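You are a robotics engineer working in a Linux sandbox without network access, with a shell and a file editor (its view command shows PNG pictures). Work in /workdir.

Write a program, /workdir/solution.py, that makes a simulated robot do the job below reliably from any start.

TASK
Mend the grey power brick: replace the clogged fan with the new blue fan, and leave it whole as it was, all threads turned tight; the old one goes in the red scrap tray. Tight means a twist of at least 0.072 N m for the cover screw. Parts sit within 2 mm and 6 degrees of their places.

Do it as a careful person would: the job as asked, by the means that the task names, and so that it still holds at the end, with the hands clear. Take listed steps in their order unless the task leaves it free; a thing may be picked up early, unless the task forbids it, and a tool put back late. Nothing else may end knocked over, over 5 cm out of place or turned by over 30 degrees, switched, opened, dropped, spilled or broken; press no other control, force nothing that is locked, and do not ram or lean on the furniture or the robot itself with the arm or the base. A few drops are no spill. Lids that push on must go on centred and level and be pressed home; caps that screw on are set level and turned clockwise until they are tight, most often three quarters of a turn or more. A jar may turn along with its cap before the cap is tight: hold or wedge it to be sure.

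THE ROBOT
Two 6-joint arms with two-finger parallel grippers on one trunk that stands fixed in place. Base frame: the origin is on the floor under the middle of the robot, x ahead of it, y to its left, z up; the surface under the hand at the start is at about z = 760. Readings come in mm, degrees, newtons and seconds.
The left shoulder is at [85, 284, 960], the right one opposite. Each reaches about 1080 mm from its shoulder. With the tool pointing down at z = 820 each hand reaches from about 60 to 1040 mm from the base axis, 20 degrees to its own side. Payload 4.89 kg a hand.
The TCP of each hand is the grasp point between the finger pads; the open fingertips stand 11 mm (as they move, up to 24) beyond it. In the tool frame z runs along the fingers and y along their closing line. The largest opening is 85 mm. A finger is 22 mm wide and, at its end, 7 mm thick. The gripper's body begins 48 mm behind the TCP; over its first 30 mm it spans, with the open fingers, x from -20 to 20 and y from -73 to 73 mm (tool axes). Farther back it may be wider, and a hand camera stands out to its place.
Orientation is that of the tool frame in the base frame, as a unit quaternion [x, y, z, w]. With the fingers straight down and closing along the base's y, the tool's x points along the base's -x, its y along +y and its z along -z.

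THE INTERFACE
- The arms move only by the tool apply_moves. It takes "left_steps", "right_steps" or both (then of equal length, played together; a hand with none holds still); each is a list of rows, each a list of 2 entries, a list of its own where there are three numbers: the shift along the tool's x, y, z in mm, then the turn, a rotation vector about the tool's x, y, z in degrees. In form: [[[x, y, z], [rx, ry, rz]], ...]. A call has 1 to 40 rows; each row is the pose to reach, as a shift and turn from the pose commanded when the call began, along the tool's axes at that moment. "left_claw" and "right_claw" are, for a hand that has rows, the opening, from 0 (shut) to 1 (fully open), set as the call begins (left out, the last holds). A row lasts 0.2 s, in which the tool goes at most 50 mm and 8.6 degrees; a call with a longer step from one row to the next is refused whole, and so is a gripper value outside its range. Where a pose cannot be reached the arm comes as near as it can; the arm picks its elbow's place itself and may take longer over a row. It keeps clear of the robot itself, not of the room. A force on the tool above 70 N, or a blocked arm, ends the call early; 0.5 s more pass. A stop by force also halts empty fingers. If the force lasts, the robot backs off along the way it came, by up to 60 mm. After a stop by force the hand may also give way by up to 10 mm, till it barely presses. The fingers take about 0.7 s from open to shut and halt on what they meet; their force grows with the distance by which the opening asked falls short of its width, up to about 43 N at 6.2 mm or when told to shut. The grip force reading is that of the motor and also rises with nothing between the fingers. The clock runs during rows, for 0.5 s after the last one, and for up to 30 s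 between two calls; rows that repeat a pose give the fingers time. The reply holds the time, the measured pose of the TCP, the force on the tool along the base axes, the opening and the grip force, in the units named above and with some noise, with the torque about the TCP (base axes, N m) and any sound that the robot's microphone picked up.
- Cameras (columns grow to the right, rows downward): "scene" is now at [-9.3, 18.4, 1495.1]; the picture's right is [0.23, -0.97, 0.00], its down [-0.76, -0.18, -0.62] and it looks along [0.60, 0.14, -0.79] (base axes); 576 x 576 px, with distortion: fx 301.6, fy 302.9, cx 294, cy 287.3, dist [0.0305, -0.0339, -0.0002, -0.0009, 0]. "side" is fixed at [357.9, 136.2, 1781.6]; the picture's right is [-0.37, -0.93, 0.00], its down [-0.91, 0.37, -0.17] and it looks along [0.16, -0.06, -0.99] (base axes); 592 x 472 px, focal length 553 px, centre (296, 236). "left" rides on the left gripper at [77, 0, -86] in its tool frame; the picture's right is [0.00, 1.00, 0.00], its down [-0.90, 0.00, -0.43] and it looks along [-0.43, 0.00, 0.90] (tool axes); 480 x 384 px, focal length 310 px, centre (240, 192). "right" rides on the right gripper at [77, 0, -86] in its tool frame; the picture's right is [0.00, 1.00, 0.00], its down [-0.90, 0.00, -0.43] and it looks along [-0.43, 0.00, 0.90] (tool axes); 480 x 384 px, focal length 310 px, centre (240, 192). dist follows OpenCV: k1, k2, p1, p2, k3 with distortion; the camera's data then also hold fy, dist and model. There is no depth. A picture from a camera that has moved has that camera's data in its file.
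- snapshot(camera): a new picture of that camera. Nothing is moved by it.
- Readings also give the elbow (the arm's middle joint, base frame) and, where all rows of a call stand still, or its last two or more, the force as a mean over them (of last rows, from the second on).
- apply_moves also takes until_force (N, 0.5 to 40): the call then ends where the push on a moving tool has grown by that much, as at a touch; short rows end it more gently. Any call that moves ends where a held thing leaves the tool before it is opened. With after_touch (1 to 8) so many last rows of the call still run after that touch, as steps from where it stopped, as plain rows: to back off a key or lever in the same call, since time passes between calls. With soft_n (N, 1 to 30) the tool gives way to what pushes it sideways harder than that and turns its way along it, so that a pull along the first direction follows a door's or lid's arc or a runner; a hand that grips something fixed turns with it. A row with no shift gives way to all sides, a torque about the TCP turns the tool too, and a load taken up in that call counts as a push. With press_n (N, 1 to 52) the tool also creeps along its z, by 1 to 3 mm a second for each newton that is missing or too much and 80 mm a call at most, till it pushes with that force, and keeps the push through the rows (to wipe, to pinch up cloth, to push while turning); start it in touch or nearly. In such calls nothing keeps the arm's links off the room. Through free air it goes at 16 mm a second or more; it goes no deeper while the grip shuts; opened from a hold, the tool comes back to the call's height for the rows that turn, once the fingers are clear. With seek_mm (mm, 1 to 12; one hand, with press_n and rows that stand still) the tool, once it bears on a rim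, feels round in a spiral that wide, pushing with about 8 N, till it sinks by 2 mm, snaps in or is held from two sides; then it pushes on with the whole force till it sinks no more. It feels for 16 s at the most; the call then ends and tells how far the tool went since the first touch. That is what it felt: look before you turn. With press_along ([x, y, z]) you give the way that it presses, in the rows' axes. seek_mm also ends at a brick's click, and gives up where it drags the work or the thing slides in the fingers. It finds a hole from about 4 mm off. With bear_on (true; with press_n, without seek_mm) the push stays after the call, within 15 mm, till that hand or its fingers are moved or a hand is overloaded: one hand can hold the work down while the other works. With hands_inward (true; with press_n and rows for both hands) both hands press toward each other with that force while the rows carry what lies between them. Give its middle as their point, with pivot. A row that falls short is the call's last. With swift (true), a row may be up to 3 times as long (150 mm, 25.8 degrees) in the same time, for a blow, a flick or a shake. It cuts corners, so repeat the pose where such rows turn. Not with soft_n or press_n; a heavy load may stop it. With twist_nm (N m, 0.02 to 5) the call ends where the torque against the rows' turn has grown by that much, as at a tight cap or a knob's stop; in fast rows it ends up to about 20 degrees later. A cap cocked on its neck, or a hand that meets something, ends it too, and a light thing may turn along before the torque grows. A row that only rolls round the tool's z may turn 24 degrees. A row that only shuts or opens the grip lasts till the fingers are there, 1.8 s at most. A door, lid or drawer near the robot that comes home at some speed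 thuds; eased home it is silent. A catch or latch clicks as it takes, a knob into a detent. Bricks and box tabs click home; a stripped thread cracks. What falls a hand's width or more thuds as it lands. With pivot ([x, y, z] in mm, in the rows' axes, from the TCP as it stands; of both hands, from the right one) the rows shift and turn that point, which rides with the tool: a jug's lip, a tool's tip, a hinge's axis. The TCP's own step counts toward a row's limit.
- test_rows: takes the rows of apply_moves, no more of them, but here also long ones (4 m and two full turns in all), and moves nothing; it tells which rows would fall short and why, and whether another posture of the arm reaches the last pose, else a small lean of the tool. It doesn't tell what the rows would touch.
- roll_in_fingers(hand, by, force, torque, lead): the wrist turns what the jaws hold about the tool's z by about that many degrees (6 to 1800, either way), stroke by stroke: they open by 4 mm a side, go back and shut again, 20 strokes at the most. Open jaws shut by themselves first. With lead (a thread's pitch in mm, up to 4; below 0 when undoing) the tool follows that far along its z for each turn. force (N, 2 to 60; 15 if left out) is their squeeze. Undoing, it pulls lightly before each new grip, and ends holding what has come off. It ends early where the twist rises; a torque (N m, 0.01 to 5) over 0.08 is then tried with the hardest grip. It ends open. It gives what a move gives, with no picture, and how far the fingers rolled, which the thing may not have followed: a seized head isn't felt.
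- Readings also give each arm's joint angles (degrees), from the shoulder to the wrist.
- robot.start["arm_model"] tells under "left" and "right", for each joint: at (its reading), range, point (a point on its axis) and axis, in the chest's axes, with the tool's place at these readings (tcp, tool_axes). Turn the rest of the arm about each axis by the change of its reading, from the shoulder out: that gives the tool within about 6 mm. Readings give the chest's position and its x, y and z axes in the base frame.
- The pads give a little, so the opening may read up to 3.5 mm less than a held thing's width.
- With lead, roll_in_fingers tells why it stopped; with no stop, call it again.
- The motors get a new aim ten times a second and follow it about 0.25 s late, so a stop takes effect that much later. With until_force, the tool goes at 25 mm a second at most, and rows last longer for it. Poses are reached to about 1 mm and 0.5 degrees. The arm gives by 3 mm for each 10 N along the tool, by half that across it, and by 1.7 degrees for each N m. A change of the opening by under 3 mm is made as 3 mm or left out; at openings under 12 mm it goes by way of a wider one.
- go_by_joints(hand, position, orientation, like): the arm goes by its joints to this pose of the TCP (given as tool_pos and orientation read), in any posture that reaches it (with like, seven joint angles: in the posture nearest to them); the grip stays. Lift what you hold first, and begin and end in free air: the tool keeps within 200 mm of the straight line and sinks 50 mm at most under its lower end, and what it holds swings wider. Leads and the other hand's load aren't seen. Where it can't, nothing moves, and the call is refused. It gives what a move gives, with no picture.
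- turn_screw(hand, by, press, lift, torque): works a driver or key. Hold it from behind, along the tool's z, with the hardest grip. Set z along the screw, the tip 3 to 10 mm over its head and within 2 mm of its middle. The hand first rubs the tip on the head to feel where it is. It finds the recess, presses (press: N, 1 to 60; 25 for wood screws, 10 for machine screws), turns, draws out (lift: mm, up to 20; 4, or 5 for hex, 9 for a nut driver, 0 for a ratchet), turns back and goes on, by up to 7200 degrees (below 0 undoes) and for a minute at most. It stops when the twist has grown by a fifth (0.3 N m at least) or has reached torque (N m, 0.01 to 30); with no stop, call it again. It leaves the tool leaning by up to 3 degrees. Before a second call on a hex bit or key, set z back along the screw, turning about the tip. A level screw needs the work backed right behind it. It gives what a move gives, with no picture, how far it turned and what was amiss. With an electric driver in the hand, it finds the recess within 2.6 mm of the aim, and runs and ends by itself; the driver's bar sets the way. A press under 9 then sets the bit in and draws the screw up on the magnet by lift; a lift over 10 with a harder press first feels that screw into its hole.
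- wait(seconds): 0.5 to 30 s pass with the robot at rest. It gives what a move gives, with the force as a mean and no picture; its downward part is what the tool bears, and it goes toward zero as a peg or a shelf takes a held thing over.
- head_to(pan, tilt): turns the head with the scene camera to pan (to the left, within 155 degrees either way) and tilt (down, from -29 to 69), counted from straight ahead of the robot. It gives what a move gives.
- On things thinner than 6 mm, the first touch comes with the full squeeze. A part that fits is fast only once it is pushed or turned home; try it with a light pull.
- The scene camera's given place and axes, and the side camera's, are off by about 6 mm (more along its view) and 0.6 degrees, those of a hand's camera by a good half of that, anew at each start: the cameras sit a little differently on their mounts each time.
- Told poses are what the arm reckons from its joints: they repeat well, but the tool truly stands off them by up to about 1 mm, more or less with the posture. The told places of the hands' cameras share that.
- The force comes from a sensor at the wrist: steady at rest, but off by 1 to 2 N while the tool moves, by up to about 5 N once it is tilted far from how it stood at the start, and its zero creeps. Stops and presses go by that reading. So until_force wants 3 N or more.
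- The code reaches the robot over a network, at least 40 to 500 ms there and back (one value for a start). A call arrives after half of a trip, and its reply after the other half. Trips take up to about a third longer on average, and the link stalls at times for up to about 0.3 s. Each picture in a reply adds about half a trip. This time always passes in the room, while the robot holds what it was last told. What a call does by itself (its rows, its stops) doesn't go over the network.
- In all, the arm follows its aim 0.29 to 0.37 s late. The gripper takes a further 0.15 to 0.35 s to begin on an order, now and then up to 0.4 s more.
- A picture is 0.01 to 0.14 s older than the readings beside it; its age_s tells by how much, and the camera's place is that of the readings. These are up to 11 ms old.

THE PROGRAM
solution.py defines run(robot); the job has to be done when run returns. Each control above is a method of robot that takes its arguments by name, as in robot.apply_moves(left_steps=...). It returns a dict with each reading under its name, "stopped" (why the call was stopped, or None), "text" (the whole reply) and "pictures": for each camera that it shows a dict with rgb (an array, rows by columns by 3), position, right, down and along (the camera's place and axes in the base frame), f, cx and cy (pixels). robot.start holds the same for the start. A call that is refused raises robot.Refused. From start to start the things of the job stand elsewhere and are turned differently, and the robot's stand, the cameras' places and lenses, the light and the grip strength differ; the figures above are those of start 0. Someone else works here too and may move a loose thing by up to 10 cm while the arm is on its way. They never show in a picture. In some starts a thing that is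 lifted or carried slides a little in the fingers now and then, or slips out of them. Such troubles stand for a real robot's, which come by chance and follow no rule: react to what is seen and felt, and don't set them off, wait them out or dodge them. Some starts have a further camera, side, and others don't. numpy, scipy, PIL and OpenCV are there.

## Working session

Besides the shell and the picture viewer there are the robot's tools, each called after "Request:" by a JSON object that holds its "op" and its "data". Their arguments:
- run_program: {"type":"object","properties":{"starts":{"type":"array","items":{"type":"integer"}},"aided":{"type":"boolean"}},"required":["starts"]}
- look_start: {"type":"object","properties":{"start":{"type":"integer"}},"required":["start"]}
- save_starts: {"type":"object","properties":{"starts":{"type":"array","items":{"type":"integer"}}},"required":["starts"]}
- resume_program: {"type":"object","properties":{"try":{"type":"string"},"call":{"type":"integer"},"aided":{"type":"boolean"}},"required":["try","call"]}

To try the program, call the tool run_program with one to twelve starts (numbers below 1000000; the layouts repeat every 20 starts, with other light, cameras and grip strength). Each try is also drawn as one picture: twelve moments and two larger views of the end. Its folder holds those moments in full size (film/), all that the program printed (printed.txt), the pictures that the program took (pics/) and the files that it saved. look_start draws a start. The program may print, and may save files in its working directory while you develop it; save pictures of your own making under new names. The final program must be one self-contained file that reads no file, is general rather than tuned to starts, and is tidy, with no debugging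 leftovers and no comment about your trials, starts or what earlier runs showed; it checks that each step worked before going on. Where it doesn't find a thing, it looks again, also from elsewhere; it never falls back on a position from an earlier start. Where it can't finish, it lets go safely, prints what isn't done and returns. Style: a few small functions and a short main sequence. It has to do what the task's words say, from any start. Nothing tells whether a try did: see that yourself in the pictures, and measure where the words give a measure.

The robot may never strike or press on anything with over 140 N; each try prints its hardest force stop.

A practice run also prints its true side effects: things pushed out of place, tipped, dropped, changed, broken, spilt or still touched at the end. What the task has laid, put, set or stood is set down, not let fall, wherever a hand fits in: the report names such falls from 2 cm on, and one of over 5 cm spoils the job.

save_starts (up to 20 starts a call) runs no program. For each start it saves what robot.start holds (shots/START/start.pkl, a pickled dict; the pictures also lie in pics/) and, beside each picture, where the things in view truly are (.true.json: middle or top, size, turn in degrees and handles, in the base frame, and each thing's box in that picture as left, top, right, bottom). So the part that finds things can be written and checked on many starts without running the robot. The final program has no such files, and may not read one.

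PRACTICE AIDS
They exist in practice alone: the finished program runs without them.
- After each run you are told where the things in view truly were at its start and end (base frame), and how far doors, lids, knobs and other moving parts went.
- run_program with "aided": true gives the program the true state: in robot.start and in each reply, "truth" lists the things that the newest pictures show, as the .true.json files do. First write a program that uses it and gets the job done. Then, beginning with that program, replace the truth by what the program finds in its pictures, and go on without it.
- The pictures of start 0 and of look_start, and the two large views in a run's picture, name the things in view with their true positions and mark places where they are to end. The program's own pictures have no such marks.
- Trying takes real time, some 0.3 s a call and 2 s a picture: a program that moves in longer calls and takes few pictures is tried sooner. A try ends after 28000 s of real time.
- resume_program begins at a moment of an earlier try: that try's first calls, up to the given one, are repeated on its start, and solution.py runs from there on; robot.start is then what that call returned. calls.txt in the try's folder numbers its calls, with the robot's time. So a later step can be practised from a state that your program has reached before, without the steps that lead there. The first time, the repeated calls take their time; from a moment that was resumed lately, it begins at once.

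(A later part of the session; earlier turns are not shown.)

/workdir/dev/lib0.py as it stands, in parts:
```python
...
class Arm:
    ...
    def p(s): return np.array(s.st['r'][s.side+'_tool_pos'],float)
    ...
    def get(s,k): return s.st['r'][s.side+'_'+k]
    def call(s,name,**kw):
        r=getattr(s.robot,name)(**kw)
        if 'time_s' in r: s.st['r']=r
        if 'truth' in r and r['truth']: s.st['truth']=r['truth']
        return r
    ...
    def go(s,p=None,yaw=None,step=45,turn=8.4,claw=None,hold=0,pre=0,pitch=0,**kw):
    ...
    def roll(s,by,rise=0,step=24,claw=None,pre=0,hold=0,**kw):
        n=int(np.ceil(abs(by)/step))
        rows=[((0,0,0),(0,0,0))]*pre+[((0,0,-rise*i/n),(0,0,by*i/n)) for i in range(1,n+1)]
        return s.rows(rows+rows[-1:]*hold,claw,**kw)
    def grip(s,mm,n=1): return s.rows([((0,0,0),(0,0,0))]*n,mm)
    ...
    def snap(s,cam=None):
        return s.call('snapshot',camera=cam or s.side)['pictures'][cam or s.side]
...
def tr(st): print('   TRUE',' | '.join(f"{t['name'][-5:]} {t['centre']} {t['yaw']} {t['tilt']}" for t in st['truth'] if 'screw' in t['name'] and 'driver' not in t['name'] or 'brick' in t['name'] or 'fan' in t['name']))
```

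Request:
{"op": "resume_program", "data": {"try": "021_start0", "call": 334, "aided": true}}

```text
start 0: the program ran to its end; ended at 596 s after 24 calls; force stops 0; side effects: gb screw4 is still touched; picture: runs/023_start0/film.png
truly, at the start (base frame, mm): grey power brick middle [759.0, 216.0, 777.0], turned -137.0 degrees; new blue fan middle [681.0, 106.0, 765.0], turned 23.0 degrees; brick cover middle [759.0, 216.0, 797.0], turned -137.0 degrees; cover screw middle [801.0, 282.0, 799.0], turned -137.0 degrees; cover screw middle [828.0, 253.0, 799.0], turned -137.0 degrees; cover screw middle [690.0, 178.0, 799.0], turned -137.0 degrees; cover screw middle [718.0, 149.0, 799.0], turned -137.0 degrees; scrap top [387.0, -52.0, 764.0], turned -138.0 degrees; laptop power button middle [726.0, -90.0, 769.0], slid to -0.0 (shut 0.0, open 2.0); red scrap tray middle [387.0, -52.0, 771.0], turned -138.0 degrees; cleaning cloth middle [553.0, -272.0, 761.0], its own corners [[540.0, -159.0, 761.0], [442.0, -281.0, 761.0], [563.0, -382.0, 761.0], [661.0, -259.0, 761.0]], 100% lying open; cross screwdriver middle [563.0, 175.0, 775.0], turned -149.0 degrees; laptop lid middle [878.0, -166.0, 881.0], turned to 108.1 degrees (shut 0.0, open 125.0); pen middle [647.0, -364.0, 765.0], turned -127.0 degrees; stapler arm middle [749.0, -383.0, 801.0], turned to -0.0 degrees (shut 0.0, open 9.0); laptop middle [885.0, -21.0, 768.0], turned 177.0 degrees
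truly, at the end (base frame, mm): grey power brick middle [766.0, 210.0, 777.0], turned -141.0 degrees; brick cover middle [766.0, 210.0, 797.0], turned -141.0 degrees; cover screw middle [694.0, 178.0, 802.0], turned 75.0 degrees; cover screw middle [720.0, 147.0, 799.0], turned 38.0 degrees; clogged fan middle [793.0, 374.0, 765.0], turned -136.0 degrees; scrap top [387.0, -52.0, 764.0], turned -138.0 degrees; cross screwdriver middle [563.0, 175.0, 775.0], turned -149.0 degrees; parts dish middle [902.0, 173.0, 770.0], turned -135.0 degrees; laptop middle [885.0, -21.0, 768.0], turned 177.0 degrees; cleaning cloth middle [553.0, -272.0, 761.0], its own corners [[540.0, -159.0, 761.0], [442.0, -281.0, 761.0], [563.0, -382.0, 761.0], [661.0, -259.0, 761.0]], 100% lying open; pen middle [647.0, -364.0, 765.0], turned -127.0 degrees; laptop lid middle [878.0, -166.0, 881.0], turned to 108.1 degrees (shut 0.0, open 125.0); stapler arm middle [749.0, -383.0, 801.0], turned to -0.0 degrees (shut 0.0, open 9.0); stapler middle [750.0, -382.0, 776.0], turned -123.0 degrees; red scrap tray middle [387.0, -52.0, 771.0], turned -138.0 degrees; base cover middle [1147.0, 241.0, 800.0], turned -138.0 degrees
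truly, parts that move: laptop power button slides from 0 (shut) to 2 (open) mm: -0 at the start, -0 to -0 on the way, -0 at the end; laptop lid turns from 0 (shut) to 125 (open) degrees: 108.1 at the start, 108.1 to 108.1 on the way, 108.1 at the end; stapler arm turns from 0 (shut) to 9 (open) degrees: -0 at the start, -0 to -0 on the way, -0 at the end
   Tz [0.09, 0.05, 0.06] yaw 9.9 [719.  147.2 832.5] [-0.5, 0.1, -0.5] 8.9 None       [([765.0, 212.0, 777.0], -140.0, 0), ([720.0, 148.0, 799.0], 43.0, 0)]
   Tz [0.07, 0.04, 0.03] yaw 0.0 [718.8 147.4 832.6] [-0.7, 0.8, -0.5] 8.9 None       [([765.0, 212.0, 777.0], -140.0, 0), ([720.0, 148.0, 799.0], 40.0, 0)]
   Tz [0.03, -0.01, 0.0] yaw -10.0 [718.8 147.5 832.6] [0.1, 0.5, -0.8] 8.9 None       [([765.0, 212.0, 777.0], -140.0, 0), ([720.0, 148.0, 799.0], 40.0, 0)]
   Tz [0.12, 0.04, 0.04] yaw -30.2 [718.9 147.  832.5] [-0.6, 1.2, 0.0] 8.9 None       [([766.0, 210.0, 777.0], -141.0, 0), ([720.0, 147.0, 799.0], 38.0, 0)]
   Tz [0.05, 0.0, 0.0] yaw -50.1 [719.1 147.1 832.5] [0.5, 0.8, -0.1] 8.9 None       [([766.0, 210.0, 777.0], -141.0, 0), ([720.0, 147.0, 799.0], 38.0, 0)]
   Tz [0.05, -0.01, 0.0] yaw -74.0 [719.2 147.3 832.5] [0.2, 0.7, 0.1] 8.9 None       [([766.0, 210.0, 777.0], -141.0, 0), ([720.0, 147.0, 799.0], 38.0, 0)]
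```

```bash
cd /workdir; cat > dev/e2.py <<'EOF'
def ts(st,s): print('      ',[(t['centre'],t['yaw'],t['tilt']) for t in st['truth'] if t['name']=='cover screw' and np.hypot(*(np.array(t['centre'][:2])-s))<10 or 'grey' in t['name']])
def tq(L,n=5):
    a=[L.get('torque')[2]]
    for i in range(n):
        L.call('wait',seconds=0.5); a.append(L.get('torque')[2])
    print('   Tz',a,'yaw %.1f'%L.yaw,L.p,L.get('contact_force'),L.get('opening'),L.st['r'].get('heard'),(L.st['r']['stopped'] or '')[:25],end='')
def run(robot):
    st={'r':robot.start,'truth':robot.start.get('truth')}
    L=Arm(robot,'left',st); R=Arm(robot,'right',st)
    s=np.array([719.,147])
    for t in (0.08,0.1,0.12,0.14,0.17,0.2):
        L.grip(15,1); L.grip(0,1)
        L.roll(24,step=2,twist_nm=t); print(t,end=' '); tq(L,0); L.snap(); ts(st,s)
    L.grip(15,2); L.go(None,100,turn=24)
    r=L.call('roll_in_fingers',hand='left',by=60,torque=0.14,lead=0.7,force=40); print(r['stopped'],{k:v for k,v in r.items() if not k.startswith(('left_','right_','chest','head','text','truth'))}); print(r['text'][-400:]); L.snap(); ts(st,s)
EOF
cat dev/lib0.py dev/e2.py > solution.py
```

```text
(no output)
```

Request:
{"op": "resume_program", "data": {"try": "021_start0", "call": 334, "aided": true}}

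```text
start 0: the program ran to its end; ended at 616 s after 28 calls; force stops 0; side effects: none; picture: runs/024_start0/film.png
truly, at the start (base frame, mm): grey power brick middle [759.0, 216.0, 777.0], turned -137.0 degrees; new blue fan middle [681.0, 106.0, 765.0], turned 23.0 degrees; brick cover middle [759.0, 216.0, 797.0], turned -137.0 degrees; cover screw middle [801.0, 282.0, 799.0], turned -137.0 degrees; cover screw middle [828.0, 253.0, 799.0], turned -137.0 degrees; cover screw middle [690.0, 178.0, 799.0], turned -137.0 degrees; cover screw middle [718.0, 149.0, 799.0], turned -137.0 degrees; scrap top [387.0, -52.0, 764.0], turned -138.0 degrees; laptop power button middle [726.0, -90.0, 769.0], slid to -0.0 (shut 0.0, open 2.0); red scrap tray middle [387.0, -52.0, 771.0], turned -138.0 degrees; cleaning cloth middle [553.0, -272.0, 761.0], its own corners [[540.0, -159.0, 761.0], [442.0, -281.0, 761.0], [563.0, -382.0, 761.0], [661.0, -259.0, 761.0]], 100% lying open; cross screwdriver middle [563.0, 175.0, 775.0], turned -149.0 degrees; laptop lid middle [878.0, -166.0, 881.0], turned to 108.1 degrees (shut 0.0, open 125.0); pen middle [647.0, -364.0, 765.0], turned -127.0 degrees; stapler arm middle [749.0, -383.0, 801.0], turned to -0.0 degrees (shut 0.0, open 9.0); laptop middle [885.0, -21.0, 768.0], turned 177.0 degrees
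truly, at the end (base frame, mm): grey power brick middle [765.0, 211.0, 777.0], turned -140.0 degrees; brick cover middle [765.0, 211.0, 797.0], turned -140.0 degrees; cover screw middle [694.0, 178.0, 802.0], turned 76.0 degrees; cover screw middle [719.0, 147.0, 799.0], turned 35.0 degrees; clogged fan middle [793.0, 374.0, 765.0], turned -136.0 degrees; scrap top [387.0, -52.0, 764.0], turned -138.0 degrees; cross screwdriver middle [563.0, 175.0, 775.0], turned -149.0 degrees; parts dish middle [902.0, 173.0, 770.0], turned -135.0 degrees; laptop middle [885.0, -21.0, 768.0], turned 177.0 degrees; cleaning cloth middle [553.0, -272.0, 761.0], its own corners [[540.0, -159.0, 761.0], [442.0, -281.0, 761.0], [563.0, -382.0, 761.0], [661.0, -259.0, 761.0]], 100% lying open; pen middle [647.0, -364.0, 765.0], turned -127.0 degrees; laptop lid middle [878.0, -166.0, 881.0], turned to 108.1 degrees (shut 0.0, open 125.0); stapler arm middle [749.0, -383.0, 801.0], turned to -0.0 degrees (shut 0.0, open 9.0); stapler middle [750.0, -382.0, 776.0], turned -123.0 degrees; red scrap tray middle [387.0, -52.0, 771.0], turned -138.0 degrees; base cover middle [1147.0, 241.0, 800.0], turned -138.0 degrees
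truly, parts that move: laptop power button slides from 0 (shut) to 2 (open) mm: -0 at the start, -0 to -0 on the way, -0 at the end; laptop lid turns from 0 (shut) to 125 (open) degrees: 108.1 at the start, 108.1 to 108.1 on the way, 108.1 at the end; stapler arm turns from 0 (shut) to 9 (open) degrees: -0 at the start, -0 to -0 on the way, -0 at the end
0.08    Tz [-0.03] yaw 16.4 [719.  147.1 832.6] [0.4, 0.1, -0.7] 8.9 None stopped in row 3 (left ha       [([765.0, 212.0, 777.0], -140.0, 0), ([720.0, 147.0, 799.0], 44.0, 0)]
0.1    Tz [-0.02] yaw 12.5 [719.  147.2 832.6] [-0.1, 0.0, -0.3] 8.9 None stopped in row 3 (left ha       [([765.0, 212.0, 777.0], -140.0, 0), ([720.0, 147.0, 799.0], 43.0, 0)]
0.12    Tz [-0.04] yaw 11.1 [719.  147.2 832.5] [0.0, 0.2, -0.2] 8.9 None stopped in row 3 (left ha       [([765.0, 212.0, 777.0], -140.0, 0), ([720.0, 147.0, 799.0], 43.0, 0)]
0.14    Tz [-0.03] yaw 9.5 [719.  147.2 832.6] [0.3, 0.8, -0.4] 8.9 None stopped in row 3 (left ha       [([765.0, 212.0, 777.0], -140.0, 0), ([720.0, 147.0, 799.0], 42.0, 0)]
0.17    Tz [0.02] yaw -14.4 [719.  147.5 832.6] [0.4, 0.1, -0.5] 8.9 None        [([765.0, 211.0, 777.0], -140.0, 0), ([720.0, 147.0, 799.0], 40.0, 0)]
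0.2    Tz [0.12] yaw -38.4 [719.1 147.7 832.5] [0.1, 0.2, -0.3] 8.9 None        [([765.0, 211.0, 777.0], -140.0, 0), ([720.0, 147.0, 799.0], 37.0, 0)]
None {'stopped': None, 'time_s': 616.3, 'fingers rolled': 60.0, 'strokes': 1, 'pictures': {}}
e: [-1.2, -0.1, -1.0]
right_mean force: [-1.18, 0.18, -0.96]
right_torque: [0.03, -0.18, -0.01]
right_opening: 85.2
right_grasp_force: 0.0
right_joint angles: [-1.9, -5.9, 0.0, 109.3, 103.2, 89.9, -45.9]
right_elbow: [15.8, -412.2, 1382.9]
chest position: [-0.0, -0.1, 960.2]
chest axes: [[1.0, 0.0, 0.0], [0.0, 1.0, 0.0], [0.0, 0.0, 1.0]]
head pan, tilt: [13.5, 51.8]
fingers rolled: 60.0
strokes: 1
       [([765.0, 211.0, 777.0], -140.0, 0), ([719.0, 147.0, 799.0], 35.0, 0)]
```

```bash
cd /workdir; cat > dev/e2.py <<'EOF'
def ts(st,s): print('      ',[(t['centre'],t['yaw']) for t in st['truth'] if t['name']=='cover screw' and np.hypot(*(np.array(t['centre'][:2])-s))<10 or 'grey' in t['name']])
def tq(L,n=5):
    a=[L.get('torque')[2]]
    print('   Tz',a,'yaw %.1f'%L.yaw,L.st['r'].get('heard'),(L.st['r']['stopped'] or '')[:18],end='')
def run(robot):
    st={'r':robot.start,'truth':robot.start.get('truth')}
    L=Arm(robot,'left',st); R=Arm(robot,'right',st)
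    s=np.array([719.,147])
    L.grip(15,1); L.go(None,140,turn=24); L.grip(0,1)
    for t in range(5):
        L.roll(60,step=1.5); tq(L,0); L.snap(); ts(st,s)
    for t in (0.06,0.08,0.1,0.12,0.14,0.17,0.17,0.17):
        L.grip(15,1); L.grip(0,1)
        L.roll(-24,step=2,twist_nm=t); print(t,end=' '); tq(L,0); L.snap(); ts(st,s)
EOF
cat dev/lib0.py dev/e2.py > solution.py
```

```text
(no output)
```

Request:
{"op": "resume_program", "data": {"try": "021_start0", "call": 334, "aided": true}}

```text
start 0: the program ran to its end; ended at 673 s after 45 calls; force stops 0; side effects: gb screw4 is still touched; picture: runs/025_start0/film.png
truly, at the start (base frame, mm): grey power brick middle [759.0, 216.0, 777.0], turned -137.0 degrees; new blue fan middle [681.0, 106.0, 765.0], turned 23.0 degrees; brick cover middle [759.0, 216.0, 797.0], turned -137.0 degrees; cover screw middle [801.0, 282.0, 799.0], turned -137.0 degrees; cover screw middle [828.0, 253.0, 799.0], turned -137.0 degrees; cover screw middle [690.0, 178.0, 799.0], turned -137.0 degrees; cover screw middle [718.0, 149.0, 799.0], turned -137.0 degrees; scrap top [387.0, -52.0, 764.0], turned -138.0 degrees; laptop power button middle [726.0, -90.0, 769.0], slid to -0.0 (shut 0.0, open 2.0); red scrap tray middle [387.0, -52.0, 771.0], turned -138.0 degrees; cleaning cloth middle [553.0, -272.0, 761.0], its own corners [[540.0, -159.0, 761.0], [442.0, -281.0, 761.0], [563.0, -382.0, 761.0], [661.0, -259.0, 761.0]], 100% lying open; cross screwdriver middle [563.0, 175.0, 775.0], turned -149.0 degrees; laptop lid middle [878.0, -166.0, 881.0], turned to 108.1 degrees (shut 0.0, open 125.0); pen middle [647.0, -364.0, 765.0], turned -127.0 degrees; stapler arm middle [749.0, -383.0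, 801.0], turned to -0.0 degrees (shut 0.0, open 9.0); laptop middle [885.0, -21.0, 768.0], turned 177.0 degrees
truly, at the end (base frame, mm): grey power brick middle [765.0, 211.0, 777.0], turned -142.0 degrees; brick cover middle [765.0, 211.0, 797.0], turned -141.0 degrees; cover screw middle [693.0, 180.0, 802.0], turned 74.0 degrees; cover screw middle [718.0, 148.0, 799.0], turned 89.0 degrees; clogged fan middle [793.0, 374.0, 765.0], turned -136.0 degrees; scrap top [387.0, -52.0, 764.0], turned -138.0 degrees; cross screwdriver middle [563.0, 175.0, 775.0], turned -149.0 degrees; parts dish middle [902.0, 173.0, 770.0], turned -135.0 degrees; laptop middle [885.0, -21.0, 768.0], turned 177.0 degrees; cleaning cloth middle [553.0, -272.0, 761.0], its own corners [[540.0, -159.0, 761.0], [442.0, -281.0, 761.0], [563.0, -382.0, 761.0], [661.0, -259.0, 761.0]], 100% lying open; pen middle [647.0, -364.0, 765.0], turned -127.0 degrees; laptop lid middle [878.0, -166.0, 881.0], turned to 108.1 degrees (shut 0.0, open 125.0); stapler arm middle [749.0, -383.0, 801.0], turned to -0.0 degrees (shut 0.0, open 9.0); stapler middle [750.0, -382.0, 776.0], turned -123.0 degrees; red scrap tray middle [387.0, -52.0, 771.0], turned -138.0 degrees; base cover middle [1147.0, 241.0, 800.0], turned -138.0 degrees
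truly, parts that move: laptop power button slides from 0 (shut) to 2 (open) mm: -0 at the start, -0 to -0 on the way, -0 at the end; laptop lid turns from 0 (shut) to 125 (open) degrees: 108.1 at the start, 108.1 to 108.1 on the way, 108.1 at the end; stapler arm turns from 0 (shut) to 9 (open) degrees: -0 at the start, -0 to -0 on the way, -0 at the end
   Tz [0.06] yaw 80.2 None        [([765.0, 211.0, 777.0], -140.0), ([719.0, 147.0, 799.0], 40.0)]
   Tz [0.05] yaw 20.0 None        [([765.0, 211.0, 777.0], -140.0), ([719.0, 147.0, 799.0], 36.0)]
   Tz [0.08] yaw -39.8 None        [([764.0, 211.0, 777.0], -141.0), ([718.0, 148.0, 799.0], 32.0)]
   Tz [0.1] yaw -99.8 None        [([766.0, 212.0, 777.0], -142.0), ([719.0, 149.0, 799.0], 28.0)]
   Tz [0.07] yaw -159.7 None        [([767.0, 211.0, 777.0], -141.0), ([720.0, 148.0, 799.0], 26.0)]
0.06    Tz [0.09] yaw -159.4 None stopped in row 2 (       [([768.0, 211.0, 777.0], -141.0), ([721.0, 148.0, 799.0], 26.0)]
0.08    Tz [-0.03] yaw -155.6 None stopped in row 3 (       [([768.0, 211.0, 777.0], -141.0), ([721.0, 148.0, 799.0], 27.0)]
0.1    Tz [0.0] yaw -131.6 None        [([767.0, 211.0, 777.0], -142.0), ([720.0, 148.0, 799.0], 30.0)]
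0.12    Tz [0.04] yaw -118.4 None stopped in row 8 (       [([767.0, 212.0, 777.0], -142.0), ([720.0, 149.0, 799.0], 32.0)]
0.14    Tz [0.01] yaw -94.8 None        [([767.0, 212.0, 777.0], -142.0), ([719.0, 149.0, 799.0], 36.0)]
0.17    Tz [-0.03] yaw -70.6 None        [([766.0, 212.0, 777.0], -142.0), ([719.0, 149.0, 799.0], 41.0)]
0.17    Tz [-0.02] yaw -46.5 None        [([766.0, 212.0, 777.0], -142.0), ([718.0, 149.0, 799.0], 65.0)]
0.17    Tz [-0.01] yaw -22.7 None        [([765.0, 211.0, 777.0], -142.0), ([718.0, 148.0, 799.0], 89.0)]
```

```bash
cd /workdir; cat > dev/e2.py <<'EOF'
def stair(L,t,step,n,load,d=0.015):
    out=[]
    for i in range(n):
        if L.yaw<-100: L.grip(15,1); L.go(None,140,turn=24)
        if load: L.grip(15,1); L.grip(0,2)
        y=L.yaw; L.roll(step*8,step=step,twist_nm=t); hit=bool(L.st['r']['stopped'])
        out.append(f"{t:.3f}{'+%d'%(y-L.yaw) if hit else '-'}"); t=max(0.02,t+(d if hit else -d))
    print('step',step,'load',load,'z',L.p[2],' '.join(out),flush=True)
def run(robot):
    st={'r':robot.start,'truth':robot.start.get('truth')}
    L=Arm(robot,'left',st); R=Arm(robot,'right',st)
    L.grip(15,1); L.go(None,140,turn=24)
    stair(L,0.02,2,7,False,0.01); stair(L,0.03,8,7,False,0.01)
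    stair(L,0.11,2,9,True); stair(L,0.13,8,8,True)
    L.snap(); tr(st)
EOF
cat dev/lib0.py dev/e2.py > solution.py
```

```text
(no output)
```

Request:
{"op": "resume_program", "data": {"try": "021_start0", "call": 334}}

```text
start 0: the program crashed; ended at 711 s after 74 calls; force stops 0; side effects: gb screw4 is still touched; picture: runs/026_start0/film.png
truly, at the start (base frame, mm): grey power brick middle [759.0, 216.0, 777.0], turned -137.0 degrees; new blue fan middle [681.0, 106.0, 765.0], turned 23.0 degrees; brick cover middle [759.0, 216.0, 797.0], turned -137.0 degrees; cover screw middle [801.0, 282.0, 799.0], turned -137.0 degrees; cover screw middle [828.0, 253.0, 799.0], turned -137.0 degrees; cover screw middle [690.0, 178.0, 799.0], turned -137.0 degrees; cover screw middle [718.0, 149.0, 799.0], turned -137.0 degrees; scrap top [387.0, -52.0, 764.0], turned -138.0 degrees; laptop power button middle [726.0, -90.0, 769.0], slid to -0.0 (shut 0.0, open 2.0); red scrap tray middle [387.0, -52.0, 771.0], turned -138.0 degrees; cleaning cloth middle [553.0, -272.0, 761.0], its own corners [[540.0, -159.0, 761.0], [442.0, -281.0, 761.0], [563.0, -382.0, 761.0], [661.0, -259.0, 761.0]], 100% lying open; cross screwdriver middle [563.0, 175.0, 775.0], turned -149.0 degrees; laptop lid middle [878.0, -166.0, 881.0], turned to 108.1 degrees (shut 0.0, open 125.0); pen middle [647.0, -364.0, 765.0], turned -127.0 degrees; stapler arm middle [749.0, -383.0, 801.0], turned to -0.0 degrees (shut 0.0, open 9.0); laptop middle [885.0, -21.0, 768.0], turned 177.0 degrees
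truly, at the end (base frame, mm): grey power brick middle [765.0, 211.0, 777.0], turned -141.0 degrees; brick cover middle [765.0, 211.0, 797.0], turned -140.0 degrees; cover screw middle [694.0, 178.0, 802.0], turned 76.0 degrees; cover screw middle [719.0, 147.0, 799.0], turned 30.0 degrees; clogged fan middle [793.0, 374.0, 765.0], turned -136.0 degrees; scrap top [387.0, -52.0, 764.0], turned -138.0 degrees; cross screwdriver middle [563.0, 175.0, 775.0], turned -149.0 degrees; parts dish middle [902.0, 173.0, 770.0], turned -135.0 degrees; laptop middle [885.0, -21.0, 768.0], turned 177.0 degrees; cleaning cloth middle [553.0, -272.0, 761.0], its own corners [[540.0, -159.0, 761.0], [442.0, -281.0, 761.0], [563.0, -382.0, 761.0], [661.0, -259.0, 761.0]], 100% lying open; pen middle [647.0, -364.0, 765.0], turned -127.0 degrees; laptop lid middle [878.0, -166.0, 881.0], turned to 108.1 degrees (shut 0.0, open 125.0); stapler arm middle [749.0, -383.0, 801.0], turned to -0.0 degrees (shut 0.0, open 9.0); stapler middle [750.0, -382.0, 776.0], turned -123.0 degrees; red scrap tray middle [387.0, -52.0, 771.0], turned -138.0 degrees; base cover middle [1147.0, 241.0, 800.0], turned -138.0 degrees
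truly, parts that move: laptop power button slides from 0 (shut) to 2 (open) mm: -0 at the start, -0 to -0 on the way, -0 at the end; laptop lid turns from 0 (shut) to 125 (open) degrees: 108.1 at the start, 108.1 to 108.1 on the way, 108.1 at the end; stapler arm turns from 0 (shut) to 9 (open) degrees: -0 at the start, -0 to -0 on the way, -0 at the end
step 2 load False z 832.5 0.020- 0.020- 0.020- 0.020- 0.020- 0.020- 0.020-
step 8 load False z 832.6 0.030- 0.020+5 0.030- 0.020- 0.020+12 0.030- 0.020+39
step 2 load True z 832.6 0.110- 0.095- 0.080+1 0.095+3 0.110+0 0.125+5 0.140+2 0.155- 0.140-
step 8 load True z 832.7 0.130+33 0.145- 0.130- 0.115- 0.100+52 0.115+1 0.130+2 0.145-
Traceback (most recent call last):
  File "solution.py", line 72, in run
    L.snap(); tr(st)
              ~~^^^^
  File "solution.py", line 57, in tr
    def tr(st): print('   TRUE',' | '.join(f"{t['name'][-5:]} {t['centre']} {t['yaw']} {t['tilt']}" for t in st['truth'] if 'screw' in t['name'] and 'driver' not in t['name'] or 'brick' in t['name'] or 'fan' in t['name']))
                                                                                                             ~~^^^^^^^^^
TypeError: 'NoneType' object is not iterable
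```

```bash
cd /workdir; cat > dev/e2.py <<'EOF'
def run(robot):
    z=[[[0,0,0],[0,0,0]]]*3
    r=robot.apply_moves(left_steps=z,right_steps=z,left_claw=0,right_claw=0)
    r=robot.wait(seconds=0.5)
    print('GRIP',r['left_grasp_force'],r['right_grasp_force'],r['left_opening'],time.time()%10000,list(robot.start['pictures']))
EOF
cat dev/lib0.py dev/e2.py > solution.py
```

```text
(no output)
```

Request:
{"op": "run_program", "data": {"starts": [0,1,2,3,4,5,6,7], "aided": true}}

```text
start 0: the program ran to its end; ended at 3 s after 2 calls; force stops 0; side effects: none; picture: runs/027_start0/film.png
truly, at the start (base frame, mm): grey power brick middle [759.0, 216.0, 777.0], turned -137.0 degrees; new blue fan middle [681.0, 106.0, 765.0], turned 23.0 degrees; brick cover middle [759.0, 216.0, 797.0], turned -137.0 degrees; cover screw middle [801.0, 282.0, 799.0], turned -137.0 degrees; cover screw middle [828.0, 253.0, 799.0], turned -137.0 degrees; cover screw middle [690.0, 178.0, 799.0], turned -137.0 degrees; cover screw middle [718.0, 149.0, 799.0], turned -137.0 degrees; scrap top [387.0, -52.0, 764.0], turned -138.0 degrees; laptop power button middle [726.0, -90.0, 769.0], slid to -0.0 (shut 0.0, open 2.0); red scrap tray middle [387.0, -52.0, 771.0], turned -138.0 degrees; cleaning cloth middle [553.0, -272.0, 761.0], its own corners [[540.0, -159.0, 761.0], [442.0, -281.0, 761.0], [563.0, -382.0, 761.0], [661.0, -259.0, 761.0]], 100% lying open; cross screwdriver middle [563.0, 175.0, 775.0], turned -149.0 degrees; laptop lid middle [878.0, -166.0, 881.0], turned to 108.1 degrees (shut 0.0, open 125.0); pen middle [647.0, -364.0, 765.0], turned -127.0 degrees; stapler arm middle [749.0, -383.0, 801.0], turned to -0.0 degrees (shut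 0.0, open 9.0); laptop middle [885.0, -21.0, 768.0], turned 177.0 degrees
truly, at the end (base frame, mm): grey power brick middle [759.0, 216.0, 777.0], turned -137.0 degrees; new blue fan middle [681.0, 106.0, 765.0], turned 23.0 degrees; brick cover middle [759.0, 216.0, 797.0], turned -137.0 degrees; cover screw middle [801.0, 282.0, 799.0], turned -137.0 degrees; cover screw middle [828.0, 253.0, 799.0], turned -137.0 degrees; cover screw middle [690.0, 178.0, 799.0], turned -137.0 degrees; cover screw middle [718.0, 149.0, 799.0], turned -137.0 degrees; scrap top [387.0, -52.0, 764.0], turned -138.0 degrees; red scrap tray middle [387.0, -52.0, 771.0], turned -138.0 degrees; cleaning cloth middle [553.0, -272.0, 761.0], its own corners [[540.0, -159.0, 761.0], [442.0, -281.0, 761.0], [563.0, -382.0, 761.0], [661.0, -259.0, 761.0]], 100% lying open; cross screwdriver middle [563.0, 175.0, 775.0], turned -149.0 degrees; laptop lid middle [878.0, -166.0, 881.0], turned to 108.1 degrees (shut 0.0, open 125.0); pen middle [647.0, -364.0, 765.0], turned -127.0 degrees; stapler arm middle [749.0, -383.0, 801.0], turned to -0.0 degrees (shut 0.0, open 9.0); laptop middle [885.0, -21.0, 768.0], turned 177.0 degrees
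truly, parts that move: laptop power button slides from 0 (shut) to 2 (open) mm: -0 at the start, -0 to -0 on the way, -0 at the end; laptop lid turns from 0 (shut) to 125 (open) degrees: 108.1 at the start, 108.1 to 108.1 on the way, 108.1 at the end; stapler arm turns from 0 (shut) to 9 (open) degrees: -0 at the start, -0 to -0 on the way, -0 at the end
GRIP 29.9 31.5 0.0 8331.650337696075 ['scene', 'right', 'left', 'side']

start 1: the program ran to its end; ended at 3 s after 2 calls; force stops 0; side effects: none; picture: runs/027_start1/film.png
truly, at the start (base frame, mm): grey power brick middle [602.0, -94.0, 777.0], turned -134.0 degrees; new blue fan middle [758.0, 174.0, 765.0], turned -151.0 degrees; brick cover middle [602.0, -94.0, 797.0], turned -134.0 degrees; cover screw middle [535.0, -136.0, 799.0], turned -134.0 degrees; cover screw middle [564.0, -163.0, 799.0], turned -134.0 degrees; scrap top [452.0, -90.0, 764.0], turned -112.0 degrees; cross screwdriver middle [574.0, 78.0, 775.0], turned -133.0 degrees; cleaning cloth middle [623.0, -343.0, 761.0], its own corners [[611.0, -229.0, 761.0], [513.0, -352.0, 761.0], [634.0, -452.0, 761.0], [732.0, -330.0, 761.0]], 100% lying open; pen middle [718.0, -435.0, 765.0], turned -127.0 degrees; red scrap tray middle [452.0, -90.0, 771.0], turned -112.0 degrees; stapler arm middle [820.0, -454.0, 801.0], turned to -0.0 degrees (shut 0.0, open 9.0); stapler middle [820.0, -452.0, 776.0], turned -123.0 degrees; parts dish middle [972.0, 103.0, 770.0], turned -135.0 degrees
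truly, at the end (base frame, mm): grey power brick middle [602.0, -94.0, 777.0], turned -134.0 degrees; new blue fan middle [758.0, 174.0, 765.0], turned -151.0 degrees; brick cover middle [602.0, -94.0, 797.0], turned -134.0 degrees; cover screw middle [535.0, -136.0, 799.0], turned -134.0 degrees; cover screw middle [564.0, -163.0, 799.0], turned -134.0 degrees; scrap top [452.0, -90.0, 764.0], turned -112.0 degrees; cross screwdriver middle [574.0, 78.0, 775.0], turned -133.0 degrees; cleaning cloth middle [623.0, -343.0, 761.0], its own corners [[611.0, -229.0, 761.0], [513.0, -352.0, 761.0], [634.0, -452.0, 761.0], [732.0, -330.0, 761.0]], 100% lying open; pen middle [718.0, -435.0, 765.0], turned -127.0 degrees; red scrap tray middle [452.0, -90.0, 771.0], turned -112.0 degrees; stapler arm middle [820.0, -454.0, 801.0], turned to -0.0 degrees (shut 0.0, open 9.0); stapler middle [820.0, -452.0, 776.0], turned -123.0 degrees; parts dish middle [972.0, 103.0, 770.0], turned -135.0 degrees; laptop power button middle [796.0, -161.0, 769.0], slid to -0.0 (shut 0.0, open 2.0)
truly, parts that move: stapler arm turns from 0 (shut) to 9 (open) degrees: -0 at the start, -0 to -0 on the way, -0 at the end; laptop power button slides from 0 (shut) to 2 (open) mm: -0 at the start, -0 to -0 on the way, -0 at the end
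GRIP 26.4 24.8 0.0 8315.872331857681 ['scene', 'right', 'left', 'side']

start 2: the program ran to its end; ended at 3 s after 2 calls; force stops 0; side effects: none; picture: runs/027_start2/film.png
truly, at the start (base frame, mm): grey power brick middle [867.0, 87.0, 777.0], turned -92.0 degrees; new blue fan middle [773.0, -10.0, 765.0], turned -68.0 degrees; brick cover middle [867.0, 87.0, 797.0], turned -92.0 degrees; cover screw middle [850.0, 164.0, 799.0], turned -92.0 degrees; cover screw middle [890.0, 163.0, 799.0], turned -92.0 degrees; cover screw middle [844.0, 12.0, 799.0], turned -92.0 degrees; cover screw middle [884.0, 11.0, 799.0], turned -92.0 degrees; scrap top [772.0, -166.0, 764.0], turned -103.0 degrees; cross screwdriver middle [761.0, 152.0, 775.0], turned -79.0 degrees; red scrap tray middle [772.0, -166.0, 771.0], turned -103.0 degrees
truly, at the end (base frame, mm): grey power brick middle [867.0, 87.0, 777.0], turned -92.0 degrees; new blue fan middle [773.0, -10.0, 765.0], turned -68.0 degrees; brick cover middle [867.0, 87.0, 797.0], turned -92.0 degrees; cover screw middle [850.0, 164.0, 799.0], turned -92.0 degrees; cover screw middle [890.0, 163.0, 799.0], turned -92.0 degrees; cover screw middle [844.0, 12.0, 799.0], turned -92.0 degrees; cover screw middle [884.0, 11.0, 799.0], turned -92.0 degrees; scrap top [772.0, -166.0, 764.0], turned -103.0 degrees; cross screwdriver middle [761.0, 152.0, 775.0], turned -79.0 degrees; red scrap tray middle [772.0, -166.0, 771.0], turned -103.0 degrees
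GRIP 32.0 28.5 0.0 8330.091016054153 ['scene', 'right', 'left', 'side']

start 3: the program ran to its end; ended at 4 s after 2 calls; force stops 0; side effects: none; picture: runs/027_start3/film.png
truly, at the start (base frame, mm): grey power brick middle [711.0, 136.0, 777.0], turned -106.0 degrees; new blue fan middle [575.0, -18.0, 765.0], turned -77.0 degrees; brick cover middle [711.0, 136.0, 797.0], turned -106.0 degrees; cover screw middle [714.0, 214.0, 799.0], turned -106.0 degrees; cover screw middle [752.0, 203.0, 799.0], turned -106.0 degrees; cover screw middle [671.0, 69.0, 799.0], turned -106.0 degrees; cover screw middle [709.0, 57.0, 799.0], turned -106.0 degrees; scrap top [406.0, -106.0, 764.0], turned 129.0 degrees; red scrap tray middle [406.0, -106.0, 771.0], turned 129.0 degrees; laptop power button middle [725.0, -161.0, 769.0], slid to -0.0 (shut 0.0, open 2.0); cleaning cloth middle [552.0, -343.0, 761.0], its own corners [[540.0, -229.0, 761.0], [442.0, -352.0, 761.0], [563.0, -453.0, 761.0], [661.0, -330.0, 761.0]], 100% lying open; laptop lid middle [878.0, -237.0, 881.0], turned to 108.1 degrees (shut 0.0, open 125.0); cross screwdriver middle [518.0, 129.0, 775.0], turned -135.0 degrees; pen middle [647.0, -435.0, 765.0], turned -127.0 degrees
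truly, at the end (base frame, mm): grey power brick middle [711.0, 136.0, 777.0], turned -106.0 degrees; new blue fan middle [575.0, -18.0, 765.0], turned -77.0 degrees; brick cover middle [711.0, 136.0, 797.0], turned -106.0 degrees; cover screw middle [714.0, 214.0, 799.0], turned -106.0 degrees; cover screw middle [752.0, 203.0, 799.0], turned -106.0 degrees; cover screw middle [671.0, 69.0, 799.0], turned -106.0 degrees; cover screw middle [709.0, 57.0, 799.0], turned -106.0 degrees; scrap top [406.0, -106.0, 764.0], turned 129.0 degrees; red scrap tray middle [406.0, -106.0, 771.0], turned 129.0 degrees; cleaning cloth middle [552.0, -343.0, 761.0], its own corners [[540.0, -229.0, 761.0], [442.0, -352.0, 761.0], [563.0, -453.0, 761.0], [661.0, -330.0, 761.0]], 100% lying open; laptop lid middle [878.0, -237.0, 881.0], turned to 108.1 degrees (shut 0.0, open 125.0); cross screwdriver middle [518.0, 129.0, 775.0], turned -135.0 degrees; pen middle [647.0, -435.0, 765.0], turned -127.0 degrees
truly, parts that move: laptop power button slides from 0 (shut) to 2 (open) mm: -0 at the start, -0 to -0 on the way, -0 at the end; laptop lid turns from 0 (shut) to 125 (open) degrees: 108.1 at the start, 108.1 to 108.1 on the way, 108.1 at the end
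GRIP 31.0 35.4 0.0 8315.138960838318 ['scene', 'right', 'left', 'side']

start 4: the program ran to its end; ended at 4 s after 2 calls; force stops 0; side effects: none; picture: runs/027_start4/film.png
truly, at the start (base frame, mm): grey power brick middle [865.0, 138.0, 777.0], turned -101.0 degrees; new blue fan middle [851.0, -44.0, 765.0], turned 31.0 degrees; brick cover middle [865.0, 138.0, 797.0], turned -101.0 degrees; cover screw middle [860.0, 216.0, 799.0], turned -101.0 degrees; cover screw middle [899.0, 209.0, 799.0], turned -101.0 degrees; cover screw middle [832.0, 67.0, 799.0], turned -101.0 degrees; cover screw middle [871.0, 60.0, 799.0], turned -101.0 degrees; scrap top [793.0, -221.0, 764.0], turned -70.0 degrees; cross screwdriver middle [733.0, -28.0, 775.0], turned -96.0 degrees; red scrap tray middle [793.0, -221.0, 771.0], turned -70.0 degrees
truly, at the end (base frame, mm): grey power brick middle [865.0, 138.0, 777.0], turned -101.0 degrees; new blue fan middle [851.0, -44.0, 765.0], turned 31.0 degrees; brick cover middle [865.0, 138.0, 797.0], turned -101.0 degrees; cover screw middle [860.0, 216.0, 799.0], turned -101.0 degrees; cover screw middle [899.0, 209.0, 799.0], turned -101.0 degrees; cover screw middle [832.0, 67.0, 799.0], turned -101.0 degrees; cover screw middle [871.0, 60.0, 799.0], turned -101.0 degrees; scrap top [793.0, -221.0, 764.0], turned -70.0 degrees; cross screwdriver middle [733.0, -28.0, 775.0], turned -96.0 degrees; red scrap tray middle [793.0, -221.0, 771.0], turned -70.0 degrees
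GRIP 23.6 25.2 0.0 8332.375215768814 ['scene', 'right', 'left', 'side']

start 5: the program ran to its end; ended at 4 s after 2 calls; force stops 0; side effects: none; picture: runs/027_start5/film.png
truly, at the start (base frame, mm): grey power brick middle [689.0, 75.0, 777.0], turned -146.0 degrees; new blue fan middle [450.0, 20.0, 765.0], turned -134.0 degrees; brick cover middle [689.0, 75.0, 797.0], turned -146.0 degrees; cover screw middle [741.0, 134.0, 799.0], turned -146.0 degrees; cover screw middle [763.0, 101.0, 799.0], turned -146.0 degrees; cover screw middle [615.0, 49.0, 799.0], turned -146.0 degrees; cover screw middle [637.0, 16.0, 799.0], turned -146.0 degrees; scrap top [395.0, -113.0, 764.0], turned -110.0 degrees; cross screwdriver middle [576.0, 91.0, 775.0], turned -138.0 degrees; red scrap tray middle [395.0, -113.0, 771.0], turned -110.0 degrees; cleaning cloth middle [552.0, -343.0, 761.0], its own corners [[540.0, -229.0, 761.0], [442.0, -352.0, 761.0], [563.0, -453.0, 761.0], [661.0, -330.0, 761.0]], 100% lying open; laptop lid middle [878.0, -237.0, 881.0], turned to 108.1 degrees (shut 0.0, open 125.0); pen middle [647.0, -435.0, 765.0], turned -127.0 degrees
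truly, at the end (base frame, mm): grey power brick middle [689.0, 75.0, 777.0], turned -146.0 degrees; new blue fan middle [450.0, 20.0, 765.0], turned -134.0 degrees; brick cover middle [689.0, 75.0, 797.0], turned -146.0 degrees; cover screw middle [741.0, 134.0, 799.0], turned -146.0 degrees; cover screw middle [763.0, 101.0, 799.0], turned -146.0 degrees; cover screw middle [615.0, 49.0, 799.0], turned -146.0 degrees; cover screw middle [637.0, 16.0, 799.0], turned -146.0 degrees; scrap top [395.0, -113.0, 764.0], turned -110.0 degrees; cross screwdriver middle [576.0, 91.0, 775.0], turned -138.0 degrees; red scrap tray middle [395.0, -113.0, 771.0], turned -110.0 degrees; cleaning cloth middle [552.0, -343.0, 761.0], its own corners [[540.0, -229.0, 761.0], [442.0, -352.0, 761.0], [563.0, -453.0, 761.0], [661.0, -330.0, 761.0]], 100% lying open; laptop lid middle [878.0, -237.0, 881.0], turned to 108.1 degrees (shut 0.0, open 125.0); pen middle [647.0, -435.0, 765.0], turned -127.0 degrees
truly, parts that move: laptop lid turns from 0 (shut) to 125 (open) degrees: 108.1 at the start, 108.1 to 108.1 on the way, 108.1 at the end
GRIP 24.3 18.1 0.0 8316.148630619049 ['scene', 'right', 'left', 'side']

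start 6: the program ran to its end; ended at 4 s after 2 calls; force stops 0; side effects: none; picture: runs/027_start6/film.png
truly, at the start (base frame, mm): grey power brick middle [766.0, 213.0, 777.0], turned -135.0 degrees; new blue fan middle [562.0, 24.0, 765.0], turned 148.0 degrees; brick cover middle [766.0, 213.0, 797.0], turned -135.0 degrees; cover screw middle [806.0, 281.0, 799.0], turned -135.0 degrees; cover screw middle [834.0, 253.0, 799.0], turned -135.0 degrees; cover screw middle [698.0, 174.0, 799.0], turned -135.0 degrees; cover screw middle [726.0, 146.0, 799.0], turned -135.0 degrees; scrap top [444.0, -111.0, 764.0], turned -101.0 degrees; red scrap tray middle [444.0, -111.0, 771.0], turned -101.0 degrees; laptop power button middle [761.0, -126.0, 769.0], slid to -0.0 (shut 0.0, open 2.0); cleaning cloth middle [588.0, -308.0, 761.0], its own corners [[576.0, -194.0, 761.0], [477.0, -317.0, 761.0], [598.0, -417.0, 761.0], [697.0, -294.0, 761.0]], 100% lying open; cross screwdriver middle [593.0, 150.0, 775.0], turned -138.0 degrees; laptop lid middle [913.0, -202.0, 881.0], turned to 108.1 degrees (shut 0.0, open 125.0); pen middle [682.0, -399.0, 765.0], turned -127.0 degrees
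truly, at the end (base frame, mm): grey power brick middle [766.0, 213.0, 777.0], turned -135.0 degrees; new blue fan middle [562.0, 24.0, 765.0], turned 148.0 degrees; brick cover middle [766.0, 213.0, 797.0], turned -135.0 degrees; cover screw middle [806.0, 281.0, 799.0], turned -135.0 degrees; cover screw middle [834.0, 253.0, 799.0], turned -135.0 degrees; cover screw middle [698.0, 174.0, 799.0], turned -135.0 degrees; cover screw middle [726.0, 146.0, 799.0], turned -135.0 degrees; scrap top [444.0, -111.0, 764.0], turned -101.0 degrees; red scrap tray middle [444.0, -111.0, 771.0], turned -101.0 degrees; cleaning cloth middle [588.0, -308.0, 761.0], its own corners [[576.0, -194.0, 761.0], [477.0, -317.0, 761.0], [598.0, -417.0, 761.0], [697.0, -294.0, 761.0]], 100% lying open; cross screwdriver middle [593.0, 150.0, 775.0], turned -138.0 degrees; laptop lid middle [913.0, -202.0, 881.0], turned to 108.1 degrees (shut 0.0, open 125.0); pen middle [682.0, -399.0, 765.0], turned -127.0 degrees
truly, parts that move: laptop power button slides from 0 (shut) to 2 (open) mm: -0 at the start, -0 to -0 on the way, -0 at the end; laptop lid turns from 0 (shut) to 125 (open) degrees: 108.1 at the start, 108.1 to 108.1 on the way, 108.1 at the end
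GRIP 25.2 25.3 0.0 8331.96728181839 ['scene', 'right', 'left', 'side']

start 7: the program ran to its end; ended at 4 s after 2 calls; force stops 0; side effects: none; picture: runs/027_start7/film.png
truly, at the start (base frame, mm): grey power brick middle [705.0, 126.0, 777.0], turned -130.0 degrees; new blue fan middle [582.0, -4.0, 765.0], turned -5.0 degrees; brick cover middle [705.0, 126.0, 797.0], turned -130.0 degrees; cover screw middle [739.0, 197.0, 799.0], turned -130.0 degrees; cover screw middle [770.0, 171.0, 799.0], turned -130.0 degrees; cover screw middle [641.0, 81.0, 799.0], turned -130.0 degrees; cover screw middle [672.0, 55.0, 799.0], turned -130.0 degrees; scrap top [349.0, -82.0, 764.0], turned -137.0 degrees; cross screwdriver middle [577.0, 140.0, 775.0], turned -145.0 degrees; cleaning cloth middle [552.0, -343.0, 761.0], its own corners [[540.0, -229.0, 761.0], [442.0, -352.0, 761.0], [563.0, -453.0, 761.0], [661.0, -330.0, 761.0]], 100% lying open; red scrap tray middle [349.0, -82.0, 771.0], turned -137.0 degrees; laptop lid middle [878.0, -237.0, 881.0], turned to 108.1 degrees (shut 0.0, open 125.0); pen middle [647.0, -435.0, 765.0], turned -127.0 degrees
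truly, at the end (base frame, mm): grey power brick middle [705.0, 126.0, 777.0], turned -130.0 degrees; new blue fan middle [582.0, -4.0, 765.0], turned -5.0 degrees; brick cover middle [705.0, 126.0, 797.0], turned -130.0 degrees; cover screw middle [739.0, 197.0, 799.0], turned -130.0 degrees; cover screw middle [770.0, 171.0, 799.0], turned -130.0 degrees; cover screw middle [641.0, 81.0, 799.0], turned -130.0 degrees; cover screw middle [672.0, 55.0, 799.0], turned -130.0 degrees; scrap top [349.0, -82.0, 764.0], turned -137.0 degrees; cross screwdriver middle [577.0, 140.0, 775.0], turned -145.0 degrees; cleaning cloth middle [552.0, -343.0, 761.0], its own corners [[540.0, -229.0, 761.0], [442.0, -352.0, 761.0], [563.0, -453.0, 761.0], [661.0, -330.0, 761.0]], 100% lying open; red scrap tray middle [349.0, -82.0, 771.0], turned -137.0 degrees; laptop lid middle [878.0, -237.0, 881.0], turned to 108.1 degrees (shut 0.0, open 125.0); pen middle [647.0, -435.0, 765.0], turned -127.0 degrees
truly, parts that move: laptop lid turns from 0 (shut) to 125 (open) degrees: 108.1 at the start, 108.1 to 108.1 on the way, 108.1 at the end
GRIP 22.9 18.3 0.0 8315.94675207138 ['scene', 'right', 'left', 'side']
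```

```bash
cd /workdir; tail -1 runs/025_start0/calls.txt; cat > dev/e2.py <<'EOF'
def rel(st,s):
    a=[t['yaw'] for t in st['truth'] if t['name']=='cover screw' and np.hypot(*(np.array(t['centre'][:2])-s))<10]
    b=[t['yaw'] for t in st['truth'] if 'grey' in t['name']]
    return (a[0]-b[0])%360 if a else None
def run(robot):
    st={'r':robot.start,'truth':robot.start.get('truth')}
    L=Arm(robot,'left',st); R=Arm(robot,'right',st)
    s=np.array([719.,147])
    def step(by,t=None,stp=2):
        L.roll(by,step=stp,**({'twist_nm':t} if t else {})); T=L.get('torque')[2]; L.call('wait',seconds=0.5); L.snap()
        print(f"{by} {t} -> yaw {L.yaw:.1f} rel {rel(st,s)} T {T} {L.get('torque')[2]}",flush=True)
    L.call('wait',seconds=0.5)
    for t in (0.02,0.03,0.04,0.05,0.06,0.08,0.1):
        step(40,t,1)
    for t in (0.02,0.04,0.06,0.08,0.1,0.12):
        step(-10,t,1)
EOF
cat dev/lib0.py dev/e2.py > solution.py
```

```text
379 672.5 s snapshot
```

Request:
{"op": "resume_program", "data": {"try": "025_start0", "call": 379, "aided": true}}

```text
start 0: the program ran to its end; ended at 727 s after 40 calls; force stops 0; side effects: gb screw4 is still touched; picture: runs/028_start0/film.png
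truly, at the start (base frame, mm): grey power brick middle [759.0, 216.0, 777.0], turned -137.0 degrees; new blue fan middle [681.0, 106.0, 765.0], turned 23.0 degrees; brick cover middle [759.0, 216.0, 797.0], turned -137.0 degrees; cover screw middle [801.0, 282.0, 799.0], turned -137.0 degrees; cover screw middle [828.0, 253.0, 799.0], turned -137.0 degrees; cover screw middle [690.0, 178.0, 799.0], turned -137.0 degrees; cover screw middle [718.0, 149.0, 799.0], turned -137.0 degrees; scrap top [387.0, -52.0, 764.0], turned -138.0 degrees; laptop power button middle [726.0, -90.0, 769.0], slid to -0.0 (shut 0.0, open 2.0); red scrap tray middle [387.0, -52.0, 771.0], turned -138.0 degrees; cleaning cloth middle [553.0, -272.0, 761.0], its own corners [[540.0, -159.0, 761.0], [442.0, -281.0, 761.0], [563.0, -382.0, 761.0], [661.0, -259.0, 761.0]], 100% lying open; cross screwdriver middle [563.0, 175.0, 775.0], turned -149.0 degrees; laptop lid middle [878.0, -166.0, 881.0], turned to 108.1 degrees (shut 0.0, open 125.0); pen middle [647.0, -364.0, 765.0], turned -127.0 degrees; stapler arm middle [749.0, -383.0, 801.0], turned to -0.0 degrees (shut 0.0, open 9.0); laptop middle [885.0, -21.0, 768.0], turned 177.0 degrees
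truly, at the end (base frame, mm): grey power brick middle [765.0, 211.0, 777.0], turned -142.0 degrees; brick cover middle [764.0, 211.0, 797.0], turned -142.0 degrees; cover screw middle [692.0, 180.0, 802.0], turned 74.0 degrees; cover screw middle [717.0, 148.0, 799.0], turned 76.0 degrees; clogged fan middle [793.0, 374.0, 765.0], turned -136.0 degrees; scrap top [387.0, -52.0, 764.0], turned -138.0 degrees; cross screwdriver middle [563.0, 175.0, 775.0], turned -149.0 degrees; parts dish middle [902.0, 173.0, 770.0], turned -135.0 degrees; laptop middle [885.0, -21.0, 768.0], turned 177.0 degrees; cleaning cloth middle [553.0, -272.0, 761.0], its own corners [[540.0, -159.0, 761.0], [442.0, -281.0, 761.0], [563.0, -382.0, 761.0], [661.0, -259.0, 761.0]], 100% lying open; pen middle [647.0, -364.0, 765.0], turned -127.0 degrees; laptop lid middle [878.0, -166.0, 881.0], turned to 108.1 degrees (shut 0.0, open 125.0); stapler arm middle [749.0, -383.0, 801.0], turned to -0.0 degrees (shut 0.0, open 9.0); stapler middle [750.0, -382.0, 776.0], turned -123.0 degrees; red scrap tray middle [387.0, -52.0, 771.0], turned -138.0 degrees; base cover middle [1147.0, 241.0, 800.0], turned -138.0 degrees
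truly, parts that move: laptop power button slides from 0 (shut) to 2 (open) mm: -0 at the start, -0 to -0 on the way, -0 at the end; laptop lid turns from 0 (shut) to 125 (open) degrees: 108.1 at the start, 108.1 to 108.1 on the way, 108.1 at the end; stapler arm turns from 0 (shut) to 9 (open) degrees: -0 at the start, -0 to -0 on the way, -0 at the end
40 0.02 -> yaw -37.8 rel 216.0 T 0.0 0.0
40 0.03 -> yaw -53.4 rel 201.0 T -0.02 -0.02
40 0.04 -> yaw -53.9 rel 201.0 T -0.02 0.0
40 0.05 -> yaw -55.9 rel 200.0 T 0.03 0.0
40 0.06 -> yaw -56.9 rel 200.0 T -0.02 0.01
40 0.08 -> yaw -67.0 rel 192.0 T -0.04 0.0
40 0.1 -> yaw -71.0 rel 189.0 T -0.05 0.01
-10 0.02 -> yaw -71.0 rel 189.0 T 0.06 0.03
-10 0.04 -> yaw -70.8 rel 189.0 T 0.08 0.0
-10 0.06 -> yaw -70.3 rel 189.0 T 0.06 0.01
-10 0.08 -> yaw -60.7 rel 198.0 T -0.02 0.0
-10 0.1 -> yaw -50.6 rel 208.0 T -0.01 0.01
-10 0.12 -> yaw -40.5 rel 218.0 T 0.0 0.0
```

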